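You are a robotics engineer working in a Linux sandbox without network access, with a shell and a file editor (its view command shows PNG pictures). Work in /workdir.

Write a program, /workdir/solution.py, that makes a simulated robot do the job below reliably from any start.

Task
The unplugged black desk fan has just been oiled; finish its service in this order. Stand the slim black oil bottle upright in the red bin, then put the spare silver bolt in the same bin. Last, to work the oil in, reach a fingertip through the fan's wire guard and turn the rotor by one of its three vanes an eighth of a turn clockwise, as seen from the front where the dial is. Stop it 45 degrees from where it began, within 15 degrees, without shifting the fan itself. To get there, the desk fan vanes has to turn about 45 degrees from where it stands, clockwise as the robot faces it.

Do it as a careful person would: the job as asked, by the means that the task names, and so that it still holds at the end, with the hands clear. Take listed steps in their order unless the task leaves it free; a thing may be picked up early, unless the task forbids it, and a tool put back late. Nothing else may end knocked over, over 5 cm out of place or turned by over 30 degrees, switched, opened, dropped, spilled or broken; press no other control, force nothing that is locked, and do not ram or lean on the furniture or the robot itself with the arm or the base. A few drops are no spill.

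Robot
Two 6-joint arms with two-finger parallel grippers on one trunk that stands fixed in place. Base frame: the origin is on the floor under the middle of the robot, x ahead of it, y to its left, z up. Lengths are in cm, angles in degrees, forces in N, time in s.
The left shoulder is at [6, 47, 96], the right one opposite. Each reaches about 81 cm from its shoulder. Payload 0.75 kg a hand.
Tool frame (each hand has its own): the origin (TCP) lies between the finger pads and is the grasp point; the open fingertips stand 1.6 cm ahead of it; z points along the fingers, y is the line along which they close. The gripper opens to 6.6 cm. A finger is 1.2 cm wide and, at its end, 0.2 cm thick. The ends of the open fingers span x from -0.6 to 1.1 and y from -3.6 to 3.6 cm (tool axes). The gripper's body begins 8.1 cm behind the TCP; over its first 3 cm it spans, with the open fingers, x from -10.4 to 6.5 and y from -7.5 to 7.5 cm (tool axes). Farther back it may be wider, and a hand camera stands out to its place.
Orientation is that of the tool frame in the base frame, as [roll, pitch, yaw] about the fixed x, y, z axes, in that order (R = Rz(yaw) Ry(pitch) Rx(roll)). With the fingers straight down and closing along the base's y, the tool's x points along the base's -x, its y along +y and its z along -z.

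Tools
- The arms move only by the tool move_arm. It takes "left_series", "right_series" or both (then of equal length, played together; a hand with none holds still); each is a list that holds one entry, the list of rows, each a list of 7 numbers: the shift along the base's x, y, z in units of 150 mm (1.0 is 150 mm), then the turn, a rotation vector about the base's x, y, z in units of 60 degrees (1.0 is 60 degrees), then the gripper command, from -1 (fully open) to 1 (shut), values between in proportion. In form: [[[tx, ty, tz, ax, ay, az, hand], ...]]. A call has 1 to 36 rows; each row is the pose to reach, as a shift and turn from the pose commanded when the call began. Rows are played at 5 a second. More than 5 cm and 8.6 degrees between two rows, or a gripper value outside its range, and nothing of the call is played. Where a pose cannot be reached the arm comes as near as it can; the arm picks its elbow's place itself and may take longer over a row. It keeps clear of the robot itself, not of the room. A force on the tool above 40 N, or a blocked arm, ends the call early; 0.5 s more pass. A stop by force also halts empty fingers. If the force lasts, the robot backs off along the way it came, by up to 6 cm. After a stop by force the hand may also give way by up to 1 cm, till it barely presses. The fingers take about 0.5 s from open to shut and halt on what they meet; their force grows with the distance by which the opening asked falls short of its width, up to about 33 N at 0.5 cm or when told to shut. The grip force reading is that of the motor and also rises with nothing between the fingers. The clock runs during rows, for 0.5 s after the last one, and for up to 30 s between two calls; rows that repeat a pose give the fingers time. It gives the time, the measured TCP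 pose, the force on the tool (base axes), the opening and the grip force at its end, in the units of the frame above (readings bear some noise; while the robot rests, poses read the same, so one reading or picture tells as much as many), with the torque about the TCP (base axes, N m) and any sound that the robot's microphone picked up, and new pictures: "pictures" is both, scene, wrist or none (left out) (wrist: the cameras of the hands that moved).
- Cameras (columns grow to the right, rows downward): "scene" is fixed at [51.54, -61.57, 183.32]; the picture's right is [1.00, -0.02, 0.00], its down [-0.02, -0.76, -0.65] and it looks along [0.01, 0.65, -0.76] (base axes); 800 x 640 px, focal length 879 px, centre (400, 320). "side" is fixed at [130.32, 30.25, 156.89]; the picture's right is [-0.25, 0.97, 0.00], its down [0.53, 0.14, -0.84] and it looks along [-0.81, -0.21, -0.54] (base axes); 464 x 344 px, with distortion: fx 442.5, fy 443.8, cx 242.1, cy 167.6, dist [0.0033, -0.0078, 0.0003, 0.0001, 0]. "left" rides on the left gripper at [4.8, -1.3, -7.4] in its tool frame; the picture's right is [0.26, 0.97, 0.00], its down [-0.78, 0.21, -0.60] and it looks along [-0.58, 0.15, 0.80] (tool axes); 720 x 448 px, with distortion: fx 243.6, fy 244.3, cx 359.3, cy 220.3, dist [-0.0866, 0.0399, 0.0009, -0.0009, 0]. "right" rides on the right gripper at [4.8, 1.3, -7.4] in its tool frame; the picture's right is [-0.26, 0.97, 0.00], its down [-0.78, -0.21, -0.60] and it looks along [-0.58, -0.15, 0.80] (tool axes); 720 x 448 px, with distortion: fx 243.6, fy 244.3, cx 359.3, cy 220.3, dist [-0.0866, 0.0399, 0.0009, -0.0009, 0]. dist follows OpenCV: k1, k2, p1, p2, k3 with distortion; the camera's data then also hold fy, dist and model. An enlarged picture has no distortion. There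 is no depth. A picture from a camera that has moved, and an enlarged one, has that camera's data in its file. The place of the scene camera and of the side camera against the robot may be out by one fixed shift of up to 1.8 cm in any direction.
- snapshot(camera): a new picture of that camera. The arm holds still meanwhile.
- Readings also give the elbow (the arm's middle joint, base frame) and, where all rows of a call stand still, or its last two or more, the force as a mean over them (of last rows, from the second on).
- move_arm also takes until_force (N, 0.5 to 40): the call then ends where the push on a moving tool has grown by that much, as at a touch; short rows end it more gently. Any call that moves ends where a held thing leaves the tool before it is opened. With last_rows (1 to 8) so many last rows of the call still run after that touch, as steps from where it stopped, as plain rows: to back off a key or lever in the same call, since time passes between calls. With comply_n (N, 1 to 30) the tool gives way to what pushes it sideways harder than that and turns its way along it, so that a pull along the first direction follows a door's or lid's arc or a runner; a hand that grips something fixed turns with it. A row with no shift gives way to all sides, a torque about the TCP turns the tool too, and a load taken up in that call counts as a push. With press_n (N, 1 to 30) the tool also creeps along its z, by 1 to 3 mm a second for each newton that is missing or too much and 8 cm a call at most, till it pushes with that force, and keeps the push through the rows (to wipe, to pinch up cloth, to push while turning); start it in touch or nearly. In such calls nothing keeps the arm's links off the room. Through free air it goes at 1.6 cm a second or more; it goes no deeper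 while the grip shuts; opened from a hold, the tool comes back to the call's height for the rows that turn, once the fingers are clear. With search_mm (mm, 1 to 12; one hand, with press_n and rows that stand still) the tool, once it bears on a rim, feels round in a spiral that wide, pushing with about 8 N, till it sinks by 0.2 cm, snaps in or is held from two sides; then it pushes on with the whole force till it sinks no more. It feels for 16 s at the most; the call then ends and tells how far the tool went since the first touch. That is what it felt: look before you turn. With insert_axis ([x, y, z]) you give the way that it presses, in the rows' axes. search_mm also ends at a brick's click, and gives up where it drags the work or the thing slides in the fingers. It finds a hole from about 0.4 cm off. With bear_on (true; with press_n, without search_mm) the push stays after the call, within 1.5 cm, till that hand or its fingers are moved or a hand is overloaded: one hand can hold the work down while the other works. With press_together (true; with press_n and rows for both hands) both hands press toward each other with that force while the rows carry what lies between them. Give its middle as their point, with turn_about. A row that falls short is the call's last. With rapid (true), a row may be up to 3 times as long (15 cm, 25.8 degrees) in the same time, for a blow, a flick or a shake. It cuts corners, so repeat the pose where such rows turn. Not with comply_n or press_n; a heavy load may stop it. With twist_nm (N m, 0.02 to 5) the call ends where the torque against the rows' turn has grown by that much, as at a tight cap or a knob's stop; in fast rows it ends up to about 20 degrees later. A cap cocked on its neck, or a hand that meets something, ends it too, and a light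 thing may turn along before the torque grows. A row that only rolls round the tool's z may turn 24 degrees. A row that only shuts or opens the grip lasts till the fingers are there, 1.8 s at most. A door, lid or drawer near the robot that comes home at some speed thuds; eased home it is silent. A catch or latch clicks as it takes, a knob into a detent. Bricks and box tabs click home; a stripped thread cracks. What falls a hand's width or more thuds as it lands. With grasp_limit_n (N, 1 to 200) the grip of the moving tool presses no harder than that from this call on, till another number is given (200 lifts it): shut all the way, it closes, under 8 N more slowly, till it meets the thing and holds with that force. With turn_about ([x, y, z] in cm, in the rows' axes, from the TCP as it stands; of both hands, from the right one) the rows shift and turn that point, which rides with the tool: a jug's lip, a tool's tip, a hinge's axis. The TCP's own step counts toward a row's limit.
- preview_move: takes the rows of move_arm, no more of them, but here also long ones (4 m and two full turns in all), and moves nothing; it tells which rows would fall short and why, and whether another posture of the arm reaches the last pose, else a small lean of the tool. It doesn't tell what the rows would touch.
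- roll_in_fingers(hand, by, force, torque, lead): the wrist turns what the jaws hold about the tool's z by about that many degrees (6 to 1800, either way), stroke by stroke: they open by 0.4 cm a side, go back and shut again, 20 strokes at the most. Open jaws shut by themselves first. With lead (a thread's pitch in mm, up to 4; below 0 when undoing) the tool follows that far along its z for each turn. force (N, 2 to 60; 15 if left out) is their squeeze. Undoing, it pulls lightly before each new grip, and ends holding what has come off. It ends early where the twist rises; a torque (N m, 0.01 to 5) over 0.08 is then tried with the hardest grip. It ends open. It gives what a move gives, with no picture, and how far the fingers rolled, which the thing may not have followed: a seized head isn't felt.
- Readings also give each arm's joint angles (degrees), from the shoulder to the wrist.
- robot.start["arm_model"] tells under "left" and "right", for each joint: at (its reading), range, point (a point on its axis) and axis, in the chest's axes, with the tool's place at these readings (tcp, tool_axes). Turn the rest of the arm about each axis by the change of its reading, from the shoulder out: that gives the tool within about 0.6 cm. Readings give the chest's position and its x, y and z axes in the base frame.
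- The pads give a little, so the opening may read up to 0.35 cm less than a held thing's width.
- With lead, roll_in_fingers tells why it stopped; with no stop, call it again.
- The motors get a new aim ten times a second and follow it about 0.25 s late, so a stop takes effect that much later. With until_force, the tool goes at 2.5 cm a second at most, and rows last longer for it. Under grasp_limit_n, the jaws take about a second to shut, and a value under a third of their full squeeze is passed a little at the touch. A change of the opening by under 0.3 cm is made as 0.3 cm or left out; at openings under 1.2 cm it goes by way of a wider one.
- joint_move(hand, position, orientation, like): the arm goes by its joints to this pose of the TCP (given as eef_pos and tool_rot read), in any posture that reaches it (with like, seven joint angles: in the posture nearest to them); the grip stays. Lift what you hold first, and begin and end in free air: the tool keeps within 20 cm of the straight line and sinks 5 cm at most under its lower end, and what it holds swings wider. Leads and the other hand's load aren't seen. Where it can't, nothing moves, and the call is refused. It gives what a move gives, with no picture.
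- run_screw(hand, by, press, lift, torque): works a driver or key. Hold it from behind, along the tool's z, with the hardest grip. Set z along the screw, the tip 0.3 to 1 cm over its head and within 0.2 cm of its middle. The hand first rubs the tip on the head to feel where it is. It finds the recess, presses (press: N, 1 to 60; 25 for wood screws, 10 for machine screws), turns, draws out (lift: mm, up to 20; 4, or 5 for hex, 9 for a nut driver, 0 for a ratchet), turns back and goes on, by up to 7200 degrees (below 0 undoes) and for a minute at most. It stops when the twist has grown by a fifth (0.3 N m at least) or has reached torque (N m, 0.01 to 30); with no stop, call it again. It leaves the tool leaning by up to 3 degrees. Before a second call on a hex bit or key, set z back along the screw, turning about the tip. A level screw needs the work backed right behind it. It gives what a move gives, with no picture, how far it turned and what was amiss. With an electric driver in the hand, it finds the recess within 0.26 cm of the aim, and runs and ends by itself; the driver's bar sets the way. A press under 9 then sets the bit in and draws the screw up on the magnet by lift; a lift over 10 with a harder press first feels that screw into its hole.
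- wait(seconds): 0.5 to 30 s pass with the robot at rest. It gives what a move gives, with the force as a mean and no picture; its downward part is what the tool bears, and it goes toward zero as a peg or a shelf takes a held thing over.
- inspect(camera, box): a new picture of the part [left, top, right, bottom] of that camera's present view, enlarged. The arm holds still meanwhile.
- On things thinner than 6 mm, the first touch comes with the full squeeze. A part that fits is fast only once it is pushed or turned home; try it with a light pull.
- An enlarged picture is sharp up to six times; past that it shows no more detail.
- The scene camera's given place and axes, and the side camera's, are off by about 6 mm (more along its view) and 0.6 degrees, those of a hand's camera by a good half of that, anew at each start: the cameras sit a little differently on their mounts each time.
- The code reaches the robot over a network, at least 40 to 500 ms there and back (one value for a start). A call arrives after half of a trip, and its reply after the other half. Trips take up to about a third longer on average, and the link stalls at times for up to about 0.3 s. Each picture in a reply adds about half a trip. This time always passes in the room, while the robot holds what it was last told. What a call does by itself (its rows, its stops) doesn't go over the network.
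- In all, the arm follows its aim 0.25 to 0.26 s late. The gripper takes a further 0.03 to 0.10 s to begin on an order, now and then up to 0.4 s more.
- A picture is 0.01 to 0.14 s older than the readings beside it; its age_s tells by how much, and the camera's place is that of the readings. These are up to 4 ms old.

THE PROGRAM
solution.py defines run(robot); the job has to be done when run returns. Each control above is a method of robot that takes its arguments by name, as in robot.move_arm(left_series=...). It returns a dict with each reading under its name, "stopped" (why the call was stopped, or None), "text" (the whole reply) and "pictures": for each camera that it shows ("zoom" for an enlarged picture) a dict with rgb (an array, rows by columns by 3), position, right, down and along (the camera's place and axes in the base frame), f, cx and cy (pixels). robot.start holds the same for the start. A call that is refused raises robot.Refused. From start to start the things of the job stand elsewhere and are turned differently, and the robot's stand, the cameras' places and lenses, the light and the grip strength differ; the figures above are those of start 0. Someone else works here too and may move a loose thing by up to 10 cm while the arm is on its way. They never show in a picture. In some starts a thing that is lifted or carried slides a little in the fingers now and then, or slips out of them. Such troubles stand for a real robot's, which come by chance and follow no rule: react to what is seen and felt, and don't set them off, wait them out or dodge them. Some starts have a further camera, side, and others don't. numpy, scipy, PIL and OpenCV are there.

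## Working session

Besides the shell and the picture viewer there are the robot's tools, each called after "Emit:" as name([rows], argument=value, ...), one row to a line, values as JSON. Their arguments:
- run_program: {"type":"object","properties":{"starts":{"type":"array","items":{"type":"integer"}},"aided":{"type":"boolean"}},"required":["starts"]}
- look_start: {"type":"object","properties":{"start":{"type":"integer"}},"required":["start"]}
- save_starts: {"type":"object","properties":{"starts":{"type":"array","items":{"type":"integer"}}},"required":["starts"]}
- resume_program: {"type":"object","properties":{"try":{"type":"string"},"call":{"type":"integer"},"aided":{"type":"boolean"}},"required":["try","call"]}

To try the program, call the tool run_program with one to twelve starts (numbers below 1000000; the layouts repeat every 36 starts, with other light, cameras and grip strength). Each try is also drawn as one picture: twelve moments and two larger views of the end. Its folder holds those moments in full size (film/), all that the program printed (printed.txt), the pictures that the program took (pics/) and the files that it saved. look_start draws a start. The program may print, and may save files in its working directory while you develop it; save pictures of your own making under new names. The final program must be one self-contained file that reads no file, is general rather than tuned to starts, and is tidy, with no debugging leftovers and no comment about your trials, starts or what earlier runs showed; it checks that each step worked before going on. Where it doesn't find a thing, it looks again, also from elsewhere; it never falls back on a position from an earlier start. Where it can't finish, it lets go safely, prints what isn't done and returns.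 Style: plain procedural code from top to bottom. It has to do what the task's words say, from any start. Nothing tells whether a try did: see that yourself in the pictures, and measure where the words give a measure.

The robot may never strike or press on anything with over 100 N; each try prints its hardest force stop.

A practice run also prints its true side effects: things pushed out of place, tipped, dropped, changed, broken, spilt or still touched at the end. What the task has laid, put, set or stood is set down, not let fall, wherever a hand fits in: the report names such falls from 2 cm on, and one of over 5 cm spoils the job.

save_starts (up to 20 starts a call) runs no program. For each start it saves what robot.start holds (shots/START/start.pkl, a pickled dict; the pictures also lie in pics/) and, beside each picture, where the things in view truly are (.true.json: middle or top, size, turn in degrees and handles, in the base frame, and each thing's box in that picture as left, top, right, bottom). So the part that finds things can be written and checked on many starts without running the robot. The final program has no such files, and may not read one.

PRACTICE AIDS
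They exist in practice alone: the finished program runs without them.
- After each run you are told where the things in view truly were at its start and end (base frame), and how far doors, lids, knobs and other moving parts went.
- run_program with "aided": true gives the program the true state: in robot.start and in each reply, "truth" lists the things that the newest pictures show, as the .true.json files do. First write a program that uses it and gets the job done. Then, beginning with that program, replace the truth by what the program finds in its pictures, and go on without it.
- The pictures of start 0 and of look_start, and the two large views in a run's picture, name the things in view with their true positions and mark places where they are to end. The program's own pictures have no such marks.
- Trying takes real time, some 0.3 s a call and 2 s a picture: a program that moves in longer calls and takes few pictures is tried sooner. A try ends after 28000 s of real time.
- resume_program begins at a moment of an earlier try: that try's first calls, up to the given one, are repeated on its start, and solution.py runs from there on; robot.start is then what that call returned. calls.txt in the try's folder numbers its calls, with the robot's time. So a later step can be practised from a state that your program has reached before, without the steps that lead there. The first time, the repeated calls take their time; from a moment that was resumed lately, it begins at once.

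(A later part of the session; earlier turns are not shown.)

```bash
cd /workdir; ls runs/027_start158; cat runs/027_start158/printed.txt
```

```text
calls.txt
film
film.png
log.pkl
pics
printed.txt
solution.py
trace.txt
Not done: the bottle into the bin, the bolt into the bin, the rotor's turn; neither arm has room to bring the bottle to the bin.
wall 2691 cpu 232 pics 52
```

```bash
cd /workdir; cat src/a_geom.py src/b_arm.py src/c_cam.py
```

```text
"""Finish the service of the desk fan: bottle into the bin, bolt into the bin, rotor turned by 45 degrees.

Lengths are in cm and angles in degrees. A pose is a pair (position, rotation matrix).
"""
import cv2
import numpy as np
from scipy.optimize import least_squares
from scipy.spatial.transform import Rotation

X, Y, Z = np.eye(3)
OPEN = 6.6


class Trouble(Exception):
    """A step cannot be finished."""


# ---------------------------------------------------------------- geometry

def norm(v):
    return np.linalg.norm(v, axis=-1)


def unit(v):
    v = np.asarray(v, float)
    return v / norm(v)[..., None]


def sind(a):
    return np.sin(np.radians(a))


def cosd(a):
    return np.cos(np.radians(a))


def angle(y, x):
    return np.degrees(np.arctan2(y, x))


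def wrap(a, period=360):
    return (a + period / 2) % period - period / 2


def turn(vector):
    """Rotation matrices of rotation vectors."""
    vector = np.asarray(vector, float)
    return Rotation.from_rotvec(vector.reshape(-1, 3), degrees=True).as_matrix().reshape(*vector.shape, 3)


def about(axis, a):
    return turn(np.multiply.outer(a, axis))


def turn_vector(R):
    return Rotation.from_matrix(R).as_rotvec(degrees=True)


def heading(a):
    return np.stack([cosd(a), sind(a), 0 * np.asarray(a)], -1)


def segment(a, b, count):
    """Points along a straight edge, and its direction at each."""
    a, b = np.array(a, float), np.array(b, float)
    return a + (np.arange(count)[:, None] + 0.5) / count * (b - a), np.tile(unit(b - a), (count, 1))


def joined(parts):
    return [np.concatenate(column) for column in zip(*parts)]


def placed(points, p, R):
    """Points of a thing's own frame at one or many poses."""
    return points @ np.swapaxes(R, -1, -2) + p[..., None, :]


def raised(pose, up):
    return pose[0] + np.multiply.outer(up, Z + 0 * pose[0]), pose[1]


def search(cost, middle, span, count, rounds=40, promise=None):
    """Parameters within 'span' of 'middle' that have the least cost, and that cost (differential evolution).
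    With a quick measure of 'promise', it begins from the best of ten times as many guesses."""
    random = np.random.default_rng(0)
    low, high = np.subtract(middle, span), np.add(middle, span)
    x = random.uniform(low, high, (10 * count if promise else count, len(low)))
    if promise:
        x = x[np.argsort(-np.concatenate([promise(x[k:k + 10000]) for k in range(0, len(x), 10000)]))[:count]]
    x[0] = middle
    costs = np.concatenate([cost(x[k:k + 1000]) for k in range(0, count, 1000)])
    for _ in range(rounds):
        order = np.argsort(costs)[:100]
        x, costs = x[order], costs[order]
        leader, a, b = (x[random.integers(top, size=len(x))] for top in (15, len(x), len(x)))
        trial = np.clip(x + random.uniform(0.3, 0.9, (len(x), 1)) * (leader - x + a - b), low, high)
        trial_costs = cost(trial)
        better = trial_costs < costs
        x[better], costs[better] = trial[better], trial_costs[better]
    return x[np.argmin(costs)], costs.min()


# ---------------------------------------------------------------- arms

def make_arm(start, hand):
    """An arm's dimensions and its state. 'offset' and 'shift' make the readings of its joints and of its place true;
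    'lag' is how far each joint rests from its aim after rising and after falling."""
    model = start["arm_model"][hand]
    point = np.array(model["point"])
    upper = point[3] - point[1]
    sign = np.sign(model["axis"][0][2])
    signs = np.array([sign, 1, 1, sign, 1, sign])
    arm = dict(hand=hand, shoulder=point[1] + start["chest position"], upper=norm(upper),
               fore=norm(point[5] - point[3]), tool=norm(model["tcp"] - point[5]),
               crank=angle(np.hypot(*upper[:2]) * np.sign(upper[0]), upper[2]) - model["at"][1],
               limits=np.sort(np.delete(model["range"], 2, 0) * signs[:, None]).T,
               offset=np.zeros(6), shift=np.zeros(3),
               lag=np.array([[-0.16, 0, 0.2, -0.2, 0.05, -0.22], [0.16, 2.3, 1.25, 0.2, 0.55, 0.22]]),
               way=np.zeros(6), opening=start[hand + "_width"])
    take_reading(arm, start)
    arm["aim"] = arm["q"]
    return arm


def take_reading(arm, reply):
    p, rotation, joints, arm["width"] = (reply[arm["hand"] + key] for key in ("_eef_pos", "_tool_rot", "_joint angles", "_width"))
    R = Rotation.from_euler("xyz", rotation, degrees=True).as_matrix()
    arm["q"] = inverse(arm, p + arm["shift"], R, 1 if joints[5] > 0 else -1) + arm["offset"]
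    arm["pose"] = linkage(arm, arm["q"])[2:]


def linkage(arm, q):
    """Elbow, wrist, tool point and tool rotation at joint angles q."""
    waist = about(Z, q[..., 0])
    fore = waist @ about(Y, q[..., 1] + q[..., 2])
    elbow = arm["shoulder"] + arm["upper"] * (waist @ about(Y, q[..., 1] + arm["crank"]))[..., 2]
    wrist = elbow + arm["fore"] * fore[..., 2]
    R = fore @ about(Z, q[..., 3]) @ about(Y, q[..., 4]) @ about(Z, q[..., 5])
    return elbow, wrist, wrist + arm["tool"] * R[..., 2], R


def inverse(arm, p, R, branch=1):
    """Joint angles for tool poses, elbow up. Beyond reach the elbow comes out bent the wrong way."""
    d = p - arm["tool"] * R[..., 2] - arm["shoulder"]
    a, b = arm["upper"], arm["fore"]
    short = ((a + b) ** 2 - norm(d) ** 2) / (2 * a * b)
    bend = np.sign(short) * np.degrees(np.arccos(np.maximum(1 - np.abs(short), -1)))
    waist = angle(d[..., 1], d[..., 0])
    lean = angle(norm(d[..., :2]), d[..., 2]) - angle(b * sind(bend), a + b * cosd(bend))
    W = np.swapaxes(about(Z, waist) @ about(Y, lean + bend), -1, -2) @ R
    return np.stack([waist, lean - arm["crank"], bend + arm["crank"],
                     angle(branch * W[..., 1, 2], branch * W[..., 0, 2]),
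                     branch * np.degrees(np.arccos(np.clip(W[..., 2, 2], -1, 1))),
                     angle(branch * W[..., 2, 1], -branch * W[..., 2, 0])], -1)


def joint_margin(arm, q):
    """Degrees left to the joint limits, to a straight elbow and to a straight wrist."""
    q = q - arm["offset"]
    to_limit = np.minimum(q - arm["limits"][0], arm["limits"][1] - q).min(-1) - 4
    return np.minimum(to_limit, np.minimum(q[..., 2] - arm["crank"] - 26, q[..., 4] - 10))


def grip_command(arm):
    return float(np.clip(1 - 2 * arm["opening"] / OPEN, -1, 1))


def play(robot, arm, path, opening=None, hold=0, learn=0.7, ease=False):
    """Run through a list of joint angles, aiming past each joint's dead band so that the tool gets there."""
    hand, before = arm["hand"], arm["q"]
    arm["opening"] = arm["opening"] if opening is None else opening
    aims, way, last = [arm["aim"]], np.zeros(6), arm["q"]
    lag = arm["lag"].mean(0) if ease else arm["q"] - arm["aim"]
    for q in path:
        moves = np.abs(q - last) > 0.04
        way = np.where(moves, np.sign(q - last), way)
        lag = np.where(way > 0, arm["lag"][0], np.where(way < 0, arm["lag"][1], lag))
        last = np.where(moves, q, last)
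        _, _, p, R = linkage(arm, np.array([aims[-1], last - lag]))
        count = int(max(norm(p[1] - p[0]) / 4, norm(turn_vector(R[1] @ R[0].T)) / 7.5)) + 1
        aims += list(np.linspace(aims[-1], last - lag, count + 1)[1:])
    aims += [aims[-1]] * hold
    for first in range(0, len(aims) - 1, 36):
        _, _, p, R = linkage(arm, np.array(aims[first:first + 37]) - arm["offset"])
        rows = np.column_stack([(p[1:] - p[0]) / 15, turn_vector(R[1:] @ R[0].T) / 60, [grip_command(arm)] * (len(p) - 1)])
        reply = robot.move_arm(**{hand + "_series": [rows.tolist()]})
        take_reading(arm, reply)
        if reply["stopped"] or "out of reach" in reply["text"]:
            arm["aim"], arm["way"] = arm["q"] - arm["lag"].mean(0), np.zeros(6)
            return False
    arm["aim"] = aims[-1]
    miss = np.clip(arm["q"] - last, -1.5, 1.5) * np.abs(way)
    reversed_nearby = (way * arm["way"] < 0) & (np.abs(arm["q"] - before).max() < 6)
    arm["lag"] += learn * miss * [(way > 0) | ~reversed_nearby, (way < 0) | ~reversed_nearby]
    arm["lag"][1] = np.maximum(arm["lag"][1], arm["lag"][0] + 0.1)
    arm["way"] = np.where(way != 0, way, arm["way"])
    return True


def straight(arm, start, goal, step):
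    """Joint angles along the straight way between two tool poses."""
    shift, swing = goal[0] - start[0], turn_vector(goal[1] @ start[1].T)
    count = int(max(norm(shift) / step, norm(swing) / (2.5 * step))) + 1
    share = np.arange(1, count + 1)[:, None] / count
    return inverse(arm, start[0] + share * shift, turn(share * swing) @ start[1])


def move(robot, arm, goal, step=2.0, **options):
    """Go straight to a tool pose. Friction alone can cause a stop by force, so the move is taken up once more."""
    return any(play(robot, arm, straight(arm, arm["pose"], goal, step), **options) for _ in range(2))


# ---------------------------------------------------------------- cameras and edge fitting

AXES = ("right", "down", "along")
BINS = 12


def project(picture, points):
    d = np.asarray(points, float) - picture["position"]
    depth = np.maximum(d @ picture["along"], 0.3)
    x, y = d @ picture["right"] / depth, d @ picture["down"] / depth
    k1, k2, p1, p2, _ = picture.get("dist", np.zeros(5))
    r = np.minimum(x * x + y * y, 4)
    radial = 1 + k1 * r + k2 * r * r
    x, y = x * radial + 2 * p1 * x * y + p2 * (r + 2 * x * x), y * radial + p1 * (r + 2 * y * y) + 2 * p2 * x * y
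    return np.stack([picture["f"] * x + picture["cx"], picture.get("fy", picture["f"]) * y + picture["cy"]], -1)


def carried(camera, p, R):
    """The camera after its frame has been turned by R and shifted by p."""
    return {**camera, "position": R @ camera["position"] + p, **{k: R @ camera[k] for k in AXES}}


def edge_maps(rgb, mask):
    """Edge strength, freed of contrast, in one map for each direction."""
    image = cv2.GaussianBlur(np.sqrt(rgb.astype(np.float32) + 4), (0, 0), 0.7)
    gx, gy = cv2.Sobel(image, -1, 1, 0) / 8, cv2.Sobel(image, -1, 0, 1) / 8
    xx, yy, xy = (gx * gx).mean(2), (gy * gy).mean(2), (gx * gy).mean(2)
    energy = xx + yy + 1e-9
    strength = mask * energy / (cv2.GaussianBlur(energy, (0, 0), 2.5) + 4 * np.percentile(energy, 20) + 0.002)
    return [(strength * (0.5 + 0.5 * ((xx - yy) * cosd(a) + 2 * xy * sind(a)) / energy) ** 6).astype(np.float32)
            for a in np.arange(BINS) * 360 / BINS]


def edge_field(maps, blur):
    around = (2 * int(3 * blur + 4) + 1,) * 2
    field = np.array([cv2.GaussianBlur(m, (0, 0), blur) - 0.6 * cv2.blur(m, around) for m in maps])
    field[:, [0, -1]] = 0
    return field * np.float32(np.hypot(blur, 1))


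def edge_response(field, pixels, normals):
    height = field.shape[1]
    layer = np.round(angle(normals[..., 1], normals[..., 0]) * BINS / 180) % BINS
    u, v = pixels[..., 0] - 0.5, np.clip(pixels[..., 1] - 0.5, 0, height - 1) + layer * height
    return cv2.remap(field.reshape(BINS * height, -1), u.astype(np.float32), v.astype(np.float32), cv2.INTER_LINEAR)


def edge_pixels(picture, points, tangents):
    pixels = project(picture, points)
    along = unit(project(picture, points + 0.01 * tangents) - pixels + 1e-12)
    return pixels, along[..., ::-1] * [-1, 1]


def fit_edges(picture, model, spread, blurs, starts=100, mask=1):
    """Parameters, near zero by 'spread', that lay model(parameters) = (points, tangents, weights) on the edges."""
    spread, size = np.array(spread, float), len(spread)
    trials = np.random.default_rng(0).normal(size=(starts, size))
    trials[0] = best = np.zeros(size)
    maps = edge_maps(picture["rgb"], mask)
    for blur in blurs:
        field = edge_field(maps, blur)
        points, tangents, weights = model(best * spread)
        pixels, normals = edge_pixels(picture, points, tangents)
        slope = np.stack([100 * (project(picture, model((best + 0.01 * e) * spread)[0]) - pixels)
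                          for e in np.eye(size)], -1)
        across = np.einsum("pk,pkn->pn", normals, slope)
        products = (across[:, :, None] * across[:, None]).reshape(len(points), -1)
        prior = weights.sum() / 300
        for _ in range(10):
            places = pixels + ((trials - best) @ slope.reshape(-1, size).T).reshape(len(trials), -1, 2)
            here, ahead, behind = [weights * edge_response(field, places + k * normals, normals) for k in (0, 0.5, -0.5)]
            curvature = ((np.maximum(here, 0) + 0.03 * weights) @ products).reshape(-1, size, size) / (blur * blur + 1)
            pull = (ahead - behind) @ across - prior * trials
            trials = trials + np.linalg.solve(curvature + prior * np.eye(size), pull[..., None])[..., 0]
        scores = here.sum(1) - 0.5 * prior * (trials ** 2).sum(1)
        trials = trials[np.argsort(-scores)[:max(3, len(trials) // 3)]]
        best = trials[0]
    return best * spread, scores.max() / weights.sum()


# ---------------------------------------------------------------- hand cameras

FINGER_EDGES = [((0.86, 0, 1.62), (-0.11, 0, 1.6), 12), ((0.86, 0.18, 1.62), (1.72, 2.08, -2.7), 30),
                ((-0.11, -0.02, 1.6), (-2.4, 0.62, -4.68), 30), ((0.24, 0.17, -0.13), (-1.69, 0.7, -5.52), 15),
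                ((-1.69, 0.7, -5.52), (0.29, 0.73, -5.51), 10), ((0.24, 0.17, -0.13), (0.82, 0.49, -3.2), 10)]
FINGER_HULLS = [[(1, -0.2, 1.8), (-0.3, -0.2, 1.8), (1, 0.3, 1.8), (-2.8, 0.4, -5.5), (2.1, 2.7, -3.7),
                 (2.1, 0.5, -3.7), (-2, 3, -5.5)],
                [(2.1, 2.7, -3.7), (2.1, 0.5, -3.7), (3.3, 0.6, -4.6), (3.3, 3, -4.6), (3.3, 0.6, -6), (2.5, 3, -6),
                 (-2.8, 0.4, -5.5), (-2, 3, -6)]]


def find_mount(arm, picture):
    """Find the hand camera's true place on the tool from the fingers in its picture."""
    p, R = arm["pose"]
    camera = carried(picture, -R.T @ p, R.T)
    points, tangents = joined([segment(*edge) for edge in FINGER_EDGES])
    points = points + Y * arm["width"] / 2
    points, tangents = [np.r_[v, v * [1, -1, 1]] for v in (points, tangents)]
    eye = camera["position"]

    def model(x):
        return (points - eye) @ turn(x[:3]).T + eye + x[3:], tangents, np.ones(len(points))

    x, _ = fit_edges(camera, model, [0.35, 0.35, 0.35, 0.4, 0.3, 0.45], (8, 4, 2, 1))
    back = turn(-x[:3])
    arm["mount"] = {"position": eye - back @ x[3:], **{k: back @ camera[k] for k in AXES}}


def tool_view(arm, picture):
    """A hand camera's picture with its true place on the tool, and a mask of what the fingers leave free."""
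    view = {**picture, **arm["mount"], "free": np.ones(picture["rgb"].shape[:2], np.uint8)}
    for hull in FINGER_HULLS:
        for side in (-1, 1):
            outline = project(view, (hull + Y * arm["width"] / 2) * [1, side, 1])
            cv2.fillConvexPoly(view["free"], cv2.convexHull(outline.astype(np.int32)), 0)
    return view


def take_picture(robot, arm):
    """Let the arm settle and take a picture with its camera, in the tool frame."""
    reply = robot.move_arm(**{arm["hand"] + "_series": [[[0] * 6 + [grip_command(arm)]]]}, pictures="wrist")
    take_reading(arm, reply)
    return tool_view(arm, reply["pictures"][arm["hand"]])


def look(robot, arm):
    view = take_picture(robot, arm)
    return carried(view, *arm["pose"])
```

```bash
cd /workdir; cat src/i_carry.py
```

```text
# ---------------------------------------------------------------- bottle and bolt

def holding(arm, name):
    low, high = RODS[name]["widths"]
    return low < arm["width"] < high


def touch_down(robot, arm, pose, low):
    """Creep down toward a height over a pose. Returns the height at which the hand is held up, or None."""
    heights, stops, held_up = [arm["pose"][0][2] - pose[0][2]], 0, False
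    for aim in np.linspace(heights[0], low, int(abs(heights[0] - low) / 0.4) + 2)[1:]:
        stops += not play(robot, arm, [inverse(arm, *raised(pose, aim))], learn=0)
        heights.append(arm["pose"][0][2] - pose[0][2])
        held_up = stops > 1 or (heights[-1] > aim + 1 and heights[-3:][0] - heights[-1] < 0.25)
        if held_up:
            break
    play(robot, arm, [arm["q"]], learn=0, ease=True)
    return heights[-1] if held_up else None


def pinch_low(robot, arm, pose):
    """Narrow the fingers at a pose on the table. A leaning hand sinks meanwhile, so that its lower fingertip stays down."""
    width = arm["width"]
    for opening, final in ((2.2, 2.2), (1.5, 0.8)):
        sink = 0.45 + abs(pose[1][2, 1]) * (width - final) / 2
        play(robot, arm, [inverse(arm, *raised(pose, -sink))], opening=opening, hold=1, learn=0)


def let_go(robot, arm, name):
    """Open a little and draw back."""
    play(robot, arm, [arm["q"]], opening=max(arm["opening"], RODS[name]["opening"][0]), hold=3, learn=0)
    pose = arm["pose"]
    move(robot, arm, backed(name, pose, 4), step=0.7, learn=0)
    move(robot, arm, backed(name, pose, 12), step=1.5)


def held_pose(arm, hold):
    p, R = arm["pose"]
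    side = unit(np.cross(Y, hold[1]))
    return p + R @ hold[0], R @ np.column_stack([side, np.cross(hold[1], side), hold[1]])


def hold_of(arm, pose):
    """The hold on a thing at a pose, once the fingers have centred it."""
    p, R = arm["pose"]
    return R.T @ (pose[0] - p) * [1, 0, 1], unit(R.T @ pose[1][:, 2] * [1, 0, 1])


def route(plan):
    return plan["name"], plan["arm"]["hand"], plan["partner"] and plan["partner"]["hand"]


def choose_plan(arms, world, name, tried):
    """The best way to the bin: straight there if that is easy, else by way of a spot where the other arm takes over."""
    def burden(plan):
        return plan["cost"] + tried.count(route(plan))

    plans = [plan_carry(arm, world, name) for arm in arms.values()]
    for arm, partner in (("right", "left"), ("left", "left"), ("left", "right")):
        if min(map(burden, plans)) > (RODS[name]["easy"] if arm == "right" else BLOCKED):
            plans.append(plan_carry(arms[arm], world, name, arms[partner]))
    return min((plan for plan in plans if plan["cost"] < BLOCKED), key=burden, default=None)


def still_there(robot, arm, world, name):
    """Find a thing more exactly with the hand's camera. False if it is no longer where it was."""
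    pose, score = refit(look(robot, arm), world, name, near(2.5, 20), 1500)
    if score < RODS[name]["near"] or norm(pose[0] - world[name][0]) > 2:
        return False
    world[name] = on_table(name, pose)
    return True


def pick_up(robot, plan, world, name):
    """Close in on a thing look by look, grip it and lift it. Returns the load, or None."""
    arm, rod = plan["arm"], RODS[name]

    def grip_pose():
        return taking(arm, name, world[name][0], world[name][1][:, 2], *plan["x"][:4])[0]

    far, close = rod["looks"]
    if not (travel(robot, arm, world, inverse(arm, *backed(name, grip_pose(), far))) and still_there(robot, arm, world, name)):
        return None
    ready = (move(robot, arm, backed(name, grip_pose(), close), step=1.2, opening=rod["opening"][1])
             and still_there(robot, arm, world, name)
             and move(robot, arm, backed(name, grip_pose(), 2), step=0.7))
    if ready and name == "bolt":
        height = touch_down(robot, arm, grip_pose(), -2) or 0
        ready = height < 0.7 + abs(arm["pose"][1][2, 1]) * arm["width"] / 2
        if ready:
            pinch_low(robot, arm, raised(grip_pose(), height))
    elif ready:
        ready = move(robot, arm, grip_pose(), step=0.5)
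    if ready:
        load = dict(name=name, hold=hold_of(arm, world[name]))
        play(robot, arm, [arm["q"]], opening=0, hold=3, learn=0)
        if holding(arm, name):
            move(robot, arm, raised(arm["pose"], 3), step=0.7, learn=0)
        if holding(arm, name):
            return load
    let_go(robot, arm, name)
    return None


def watch(robot, arms, shifts, arm):
    """What the other hand's camera and the fixed ones see of a hand at work."""
    return [look(robot, other) for other in arms.values() if other is not arm] + fixed_views(robot, shifts)


def bin_moved(views, shifts, world):
    """Whether the bin now stands elsewhere; if so, its new pose is noted."""
    pose = find(views, {}, "bin", world["bin"])
    if pose is None:
        return False
    swing = wrap(turn_vector(pose[1] @ world["bin"][1].T)[2], 180)
    if norm(pose[0] - world["bin"][0]) < 1.2 and abs(swing) < 7:
        return False
    world.update(locate(views, world, shifts))
    return True


def put_down(robot, arms, shifts, plan, world, load):
    """Carry the load to its spot and set it down. If the bin will not take it, it goes on the table."""
    arm, name = plan["arm"], load["name"]
    for partner in [plan["partner"]] * 3 + [arm]:
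        world.pop(name, None)
        plan = plan_carry(arm, world, name, partner, load["hold"])
        if plan["cost"] > BLOCKED and partner is not arm:
            continue
        spot = leaving(arm, world, name, load["hold"], partner is None, *plan["x"][4:10])[0]
        there = travel(robot, arm, world, inverse(arm, *raised(spot, ABOVE if partner is None else 4)), load)
        if not holding(arm, name):
            return
        if partner is None and bin_moved(watch(robot, arms, shifts, arm), shifts, world) or not there:
            continue
        height = touch_down(robot, arm, spot, -3 - plan["x"][6] if name == "bottle" or partner else -1)
        if height is None or height < 2.5 or partner is not None:
            break
        move(robot, arm, raised(spot, ABOVE), step=0.8, learn=0)
    else:
        touch_down(robot, arm, arm["pose"], -15)
    world[name] = held_pose(arm, load["hold"])
    let_go(robot, arm, name)


def is_put_away(world, name):
    return in_bin(world, name) and (name == "bolt" or world[name][1][2, 2] > 0.9)


def fill_bin(robot, arms, shifts, world):
    """Bring first the bottle, then the bolt into the bin, and see after each carry how the things stand."""
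    tried = []
    while True:
        survey(robot, arms, shifts, world)
        name = "bolt" if is_put_away(world, "bottle") else "bottle"
        if is_put_away(world, name):
            return
        for needed, words in (("bin", "red bin"), ("foot", "fan"), (name, name)):
            if needed not in world:
                raise Trouble("no camera shows the " + words)
        if len(tried) == 16:
            raise Trouble("the %s is still not in the bin after many tries" % name)
        plan = choose_plan(arms, world, name, tried)
        if plan is None:
            raise Trouble("neither arm has room to bring the %s to the bin" % name)
        tried.append(route(plan))
        load = pick_up(robot, plan, world, name)
        if load is not None:
            put_down(robot, arms, shifts, plan, world, load)
```

```bash
cd /workdir; cat src/d_fan.py src/e_things.py
```

```text
# ---------------------------------------------------------------- the fan
# Its frame lies in the middle of the guard's rim, with x along the shaft, away from the dial.
# Angles round the shaft count anticlockwise from the right, as seen from the front.

WIRE_PITCH = 7.5
VANE = 34  # The angle from a vane's middle to its edges.


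def outward(a):
    return np.stack([0 * np.asarray(a), -cosd(a), sind(a)], -1)


def guard_edges():
    """Badge, middle ring, rim and wires: points, tangents, facing, weights and half widths."""
    parts = []
    a = np.arange(0, 360, 2.5)
    for x, r, half, facing, weight in ((-4.38, 3.9, 0, (-1, 0), 1), (-3.76, 8.34, 0, (-1, 0.15), 2),
                                       (0, 13.06, 0.3, (-0.6, 1), 2)):
        parts.append((x * X + r * outward(a), outward(a + 90), unit(facing[0] * X + facing[1] * outward(a)),
                      np.full(len(a), weight), half * (-1) ** np.arange(len(a))))
    wire = [(-4.18, 4.1), (-3.67, 8.39), (-3.49, 9.77), (-3.14, 10.76), (-2.32, 11.72), (-1.46, 12.27), (-0.49, 12.6)]
    a = np.arange(0, 360, WIRE_PITCH)
    for first, second, count in zip(wire, wire[1:], (4, 1, 1, 1, 1, 1)):
        for (x, r), (dx, dr) in zip(*segment(first, second, count)):
            parts.append((x * X + r * outward(a), dx * X + dr * outward(a), dx * outward(a) - dr * X,
                          np.full(len(a), 1.4 if count == 1 else 1), 0 * a))
    return joined(parts)


def fit_guard(view, fan, pivot, spread, blurs, starts):
    """The fan's pose in a picture, from a guess that is right to 'spread' (degrees about the pivot, cm)."""
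    points, tangents, facing, weights, half = guard_edges()
    points, tangents = points @ fan[1].T + fan[0], tangents @ fan[1].T
    to_eye = unit(view["position"] - points)
    weights = weights * np.clip(((facing @ fan[1].T * to_eye).sum(1) + 0.05) / 0.3, 0, 1)
    points = points + half[:, None] * unit(np.cross(tangents, to_eye))
    middle = np.array(view["rgb"].shape[1::-1]) / 2
    seen = (weights > 0) & (np.abs(project(view, points) - middle) < middle + 20).all(1) & (to_eye @ view["along"] < -0.3)
    if seen.sum() < 30:
        return fan, 0
    points, tangents, weights = points[seen] - pivot, tangents[seen], weights[seen]

    def model(x):
        return points @ turn(x[:3]).T + pivot + x[3:], tangents @ turn(x[:3]).T, weights

    x, score = fit_edges(view, model, np.repeat(spread, 3), blurs, starts, view.get("free", 1))
    return (turn(x[:3]) @ (fan[0] - pivot) + pivot + x[3:], turn(x[:3]) @ fan[1]), score


def find_guard(view, fan, pivot):
    """The same from a rough guess."""
    fan, _ = fit_guard(view, fan, pivot, (4, 2), (14, 9, 5, 3), 700)
    return fit_guard(view, fan, fan[0], (3, 0.7), (4, 2.5, 1.5, 1), 300)


def vane_angle(view, fan):
    """Where a vane's middle stands, from -60 to 60 degrees, and how much darker it is inside the vanes' edges than outside."""
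    trials = np.arange(-60, 60.0)
    side, past, r = np.mgrid[-1:2:2, -7.5:8:1, 6.5:10.6:0.5].reshape(3, -1)
    points = 1.9 * side[:, None] * X + r[:, None] * outward(trials[:, None, None] + np.c_[[0, 120, 240]] + side * (VANE + past))
    dark = -np.log(cv2.medianBlur(view["rgb"].mean(2).astype(np.float32), 5) + 15)
    dark[view["free"] == 0] = np.nan
    values = np.ma.masked_invalid(sample(dark, project(view, placed(points, *fan))))
    contrast = (values[..., past < 0].mean(2) - values[..., past > 0].mean(2)).mean(1).filled(0)
    return trials[np.argmax(contrast)], contrast.max()


# ---------------------------------------------------------------- finding the things
# Bottle and bolt have their frames in their middles, with z toward cap and head.
# The frames of the bin and of the fan's foot lie on the table.

TABLE, TABLE_FRONT = 85.0, 48.5
BIN = np.array([5.7, 7.95, 5.9])
BIN_MOUTH = BIN * [(1, -1, 1), (1, 1, 1), (-1, 1, 1), (-1, -1, 1), (1, -1, 0.53), (-1, -1, 0.53)]
BIN_HULL = np.r_[BIN_MOUTH, BIN_MOUTH * (1, 1, 0)]
BOTTLE_HULL = np.concatenate([r * heading(np.arange(0, 360, 45)) + h * Z for h, r in ((-6.7, 2), (3.5, 2), (6.7, 1.1))])
LYING = about(Y, 90)


def turned_outline(profile, spacing):
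    """Edges of a round thing that is seen from its x side: points, and the normals of the two faces at each."""
    parts = []
    for (h0, r0), (h1, r1) in zip(profile, profile[1:]):
        for a in (-90, 90):
            points, _ = segment(r0 * heading(a) + h0 * Z, r1 * heading(a) + h1 * Z, int((h1 - h0) / spacing + 0.5))
            parts.append((points, *(0 * points + heading(a + k) for k in (-45, 45))))
    for (h, r), end in ((profile[0], -Z), (profile[-1], Z)):
        ring = heading(np.arange(0, 360, 360 / (2 * np.ceil(4 * r / spacing + 1))))
        parts.append((r * ring + h * Z, ring, 0 * ring + end))
    return joined(parts)


def bin_outline():
    """The same for the bin, whose last wall is lower."""
    corners = np.array([(1, -1, 0), (1, 1, 0), (-1, 1, 0), (-1, -1, 0)]) * BIN
    faces, parts = np.array([X, Y, -X, -Y]), []
    for k, height in enumerate((BIN[2], BIN[2], BIN[2], 3.15)):
        a, b = corners[k - 4], corners[k - 3]
        for first, second, other in ((a, b, -Z), (a + height * Z, b + height * Z, Z), (a, a + BIN[2] * Z, faces[k - 1])):
            points, _ = segment(first, second, int(norm(second - first) / 1.4))
            parts.append((points, 0 * points + faces[k], 0 * points + other))
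    return joined(parts)


def bolt_outline():
    """The same for the parts of the bolt that shine: the ridge of the shank and the top of the head. Here x is up."""
    parts = []
    for first, second, count, normal in (((0.3, 0.36, -2.8), (0.3, 0.36, 2.1), 7, Y), ((0.3, 0, -2.9), (0.3, 0.2, -2.9), 2, -Z),
                                         ((0.85, 0.5, 2.35), (0.85, 0.5, 2.8), 2, Y), ((0.85, 0, 2.9), (0.85, 0.4, 2.9), 2, Z)):
        points, _ = segment(first, second, count)
        parts += [(points * mirror, *(0 * points + normal * mirror + k * X for k in (-99, 99))) for mirror in (1, 1 - 2 * Y)]
    return joined(parts)


# For each thing: its outline, the colour inside, the colour that must not be outside, and how far off to probe.
SHAPES = {
    "bottle": (turned_outline([(-6.5, 1.75), (2.5, 1.75), (3.5, 1.55), (4.8, 0.93), (6.5, 0.93)], 0.7),
               "black", "black", (0.12, 0.35, 0.9)),
    "bolt": (bolt_outline(), "silver", "foreign", (0.15, 0.36)),
    "bolt in bin": (bolt_outline(), "light", "light", (0.15, 0.36)),
    "bin": (bin_outline(), "red", "red", (0.2, 0.6, 1.6)),
    "foot": (turned_outline([(0, 10.2), (0.8, 10.2)], 2.5), "black", "black", (0.2, 0.7, 2.0))}


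def sample(image, pixels):
    """Values of an image at pixels; not a number outside it."""
    flat = (pixels.reshape(len(pixels), -1, 2) - 0.5).astype(np.float32)
    values = cv2.remap(image, flat, None, cv2.INTER_LINEAR, borderValue=[np.nan] * 4)
    return values.reshape(*pixels.shape[:-1], *image.shape[2:])


def colour_maps(view):
    """How black, red and silver each pixel is, judged against the colour of the table."""
    if "colours" not in view:
        image = cv2.GaussianBlur(view["rgb"].astype(np.float32), (0, 0), 0.7)
        image[view.get("free", 1) == 0] = np.nan
        grid = np.mgrid[TABLE_FRONT:75:0.5, -45:35:0.5, TABLE:TABLE + 1].reshape(3, 1, -1).transpose(1, 2, 0)
        top = sample(image, project(view, grid))[0]
        top = top[top[:, 0] < 1.3 * top[:, 1]]
        bright = top[np.argsort(top[:, 1])][len(top) * 6 // 10:len(top) * 9 // 10]
        r, g, b = np.moveaxis(image / (np.median(bright, 0) if len(bright) else 150), -1, 0).astype(np.float32)
        red = np.clip(((r - g) / (r + g + 0.1) - 0.08) / 0.35, 0, 1)
        black = np.clip((1 - np.sqrt(np.maximum(r, g))) / 0.6, 0, 1) * (1 - 0.7 * red * red)
        silver = np.clip(((r + b) / 2 - g - np.abs(r - b) / 6) / 0.1, 0, 1) * np.clip(3 * g - 1, 0, 1) * np.clip(2 - 2.5 * red, 0, 1)
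        view["colours"] = dict(red=red, black=black, silver=silver, light=np.clip(2 * g - 0.6, 0, 1),
                               foreign=np.maximum(np.maximum(silver, red), 2 * black - 0.8))
    return view["colours"]


def outline_score(view, name, p, R):
    """For many poses, by how much the thing's colour is stronger inside its outline than outside, less a threshold."""
    (points, first, second), *colours, depths = SHAPES[name]
    if name != "bin":
        side = unit(np.cross(R[..., 2], Z if "bolt" in name else view["position"] - p) + 1e-9)
        R = np.stack([np.cross(side, R[..., 2]), side, R[..., 2]], -1)
    eye = np.einsum("nk,nkj->nj", view["position"] - p, R)
    rim = (eye @ first.T - (points * first).sum(1)) * (eye @ second.T - (points * second).sum(1)) < 0
    share = rim / rim.sum(1, keepdims=True).clip(1)
    steps = np.multiply.outer(depths, unit(first + second))
    inside, outside = (sample(colour_maps(view)[colour], project(view, placed(probes.reshape(-1, 3), p, R)))
                       for colour, probes in zip(colours, (points - steps, points + steps)))
    contrast = (inside - outside).reshape(len(p), len(depths), -1)
    seen = (np.isfinite(contrast).mean(1) * share).sum(1)
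    return (np.nan_to_num(contrast - 0.2).mean(1) * share).sum(1) - np.maximum(0.4 - seen, 0)


def fit_thing(view, name, pose, span, count):
    """The best pose within 'span' (x and y, z, turn about z, tilt) of a guess, and its score."""
    def poses(x):
        return pose[0] + x[:, :3], turn(x[:, [4, 5, 5]] * [1, 1, 0]) @ about(Z, x[:, 3]) @ pose[1]

    def cost(x):
        return (x / span) ** 2 @ [0.005, 0.005, 0.015, 0.005, 0.015, 0.015] - outline_score(view, name, *poses(x))

    def shine(x):
        core = project(view, placed(np.outer([-2, 0, 2], Z), *poses(x)) + 0.3 * Z)
        return np.nan_to_num(sample(colour_maps(view)[SHAPES[name][1]], core)).sum(1)

    span = np.r_[np.broadcast_to(span[0], 2), span[1:], span[-1]]
    x, least = search(cost, np.zeros(6), span, count, promise=shine if "bolt" in name else None)
    return tuple(v[0] for v in poses(x[None])), -least


def covered(view, points):
    """The pixels inside the outline round some points."""
    hull = np.zeros(view["rgb"].shape[:2], np.uint8)
    return cv2.fillConvexPoly(hull, cv2.convexHull(project(view, points).astype(np.int32)), 1) > 0


def unhidden(view, world, name):
    """A view less what the bottle and the bin's walls may hide of a thing."""
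    hidden = False
    if name != "bottle" and "bottle" in world:
        hidden = covered(view, placed(BOTTLE_HULL, *world["bottle"]))
    if name in RODS and "bin" in world:
        mouth, whole = (covered(view, placed(corners, *world["bin"])) for corners in (BIN_MOUTH, BIN_HULL))
        hidden = hidden | (~mouth & (whole | (name == "bolt")) if in_bin(world, name) else whole & (name == "bolt"))
    return {**view, "colours": {k: np.where(hidden, np.float32("nan"), v) for k, v in colour_maps(view).items()}}


def levelled(name, pose):
    """The pose as it would be at rest on a level table, and how high its origin then lies."""
    R = pose[1]
    if name in RODS and R[2, 2] < 0.7:
        return (pose[0], about(Z, angle(R[1, 2], R[0, 2])) @ LYING), RODS[name]["radius"]
    return (pose[0], about(Z, angle(R[1, 0], R[0, 0]))), STANDING if name == "bottle" else 0


def in_bin(world, name):
    return {name, "bin"} <= set(world) and (np.abs((world[name][0] - world["bin"][0]) @ world["bin"][1]) < BIN)[:2].all()


def refit(view, world, name, span, count=800):
    """Fit a thing again near where it is thought to be."""
    shape = "bolt in bin" if name == "bolt" and in_bin(world, name) else name
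    return fit_thing(unhidden(view, world, name), shape, levelled(name, world[name])[0], span, count)
```

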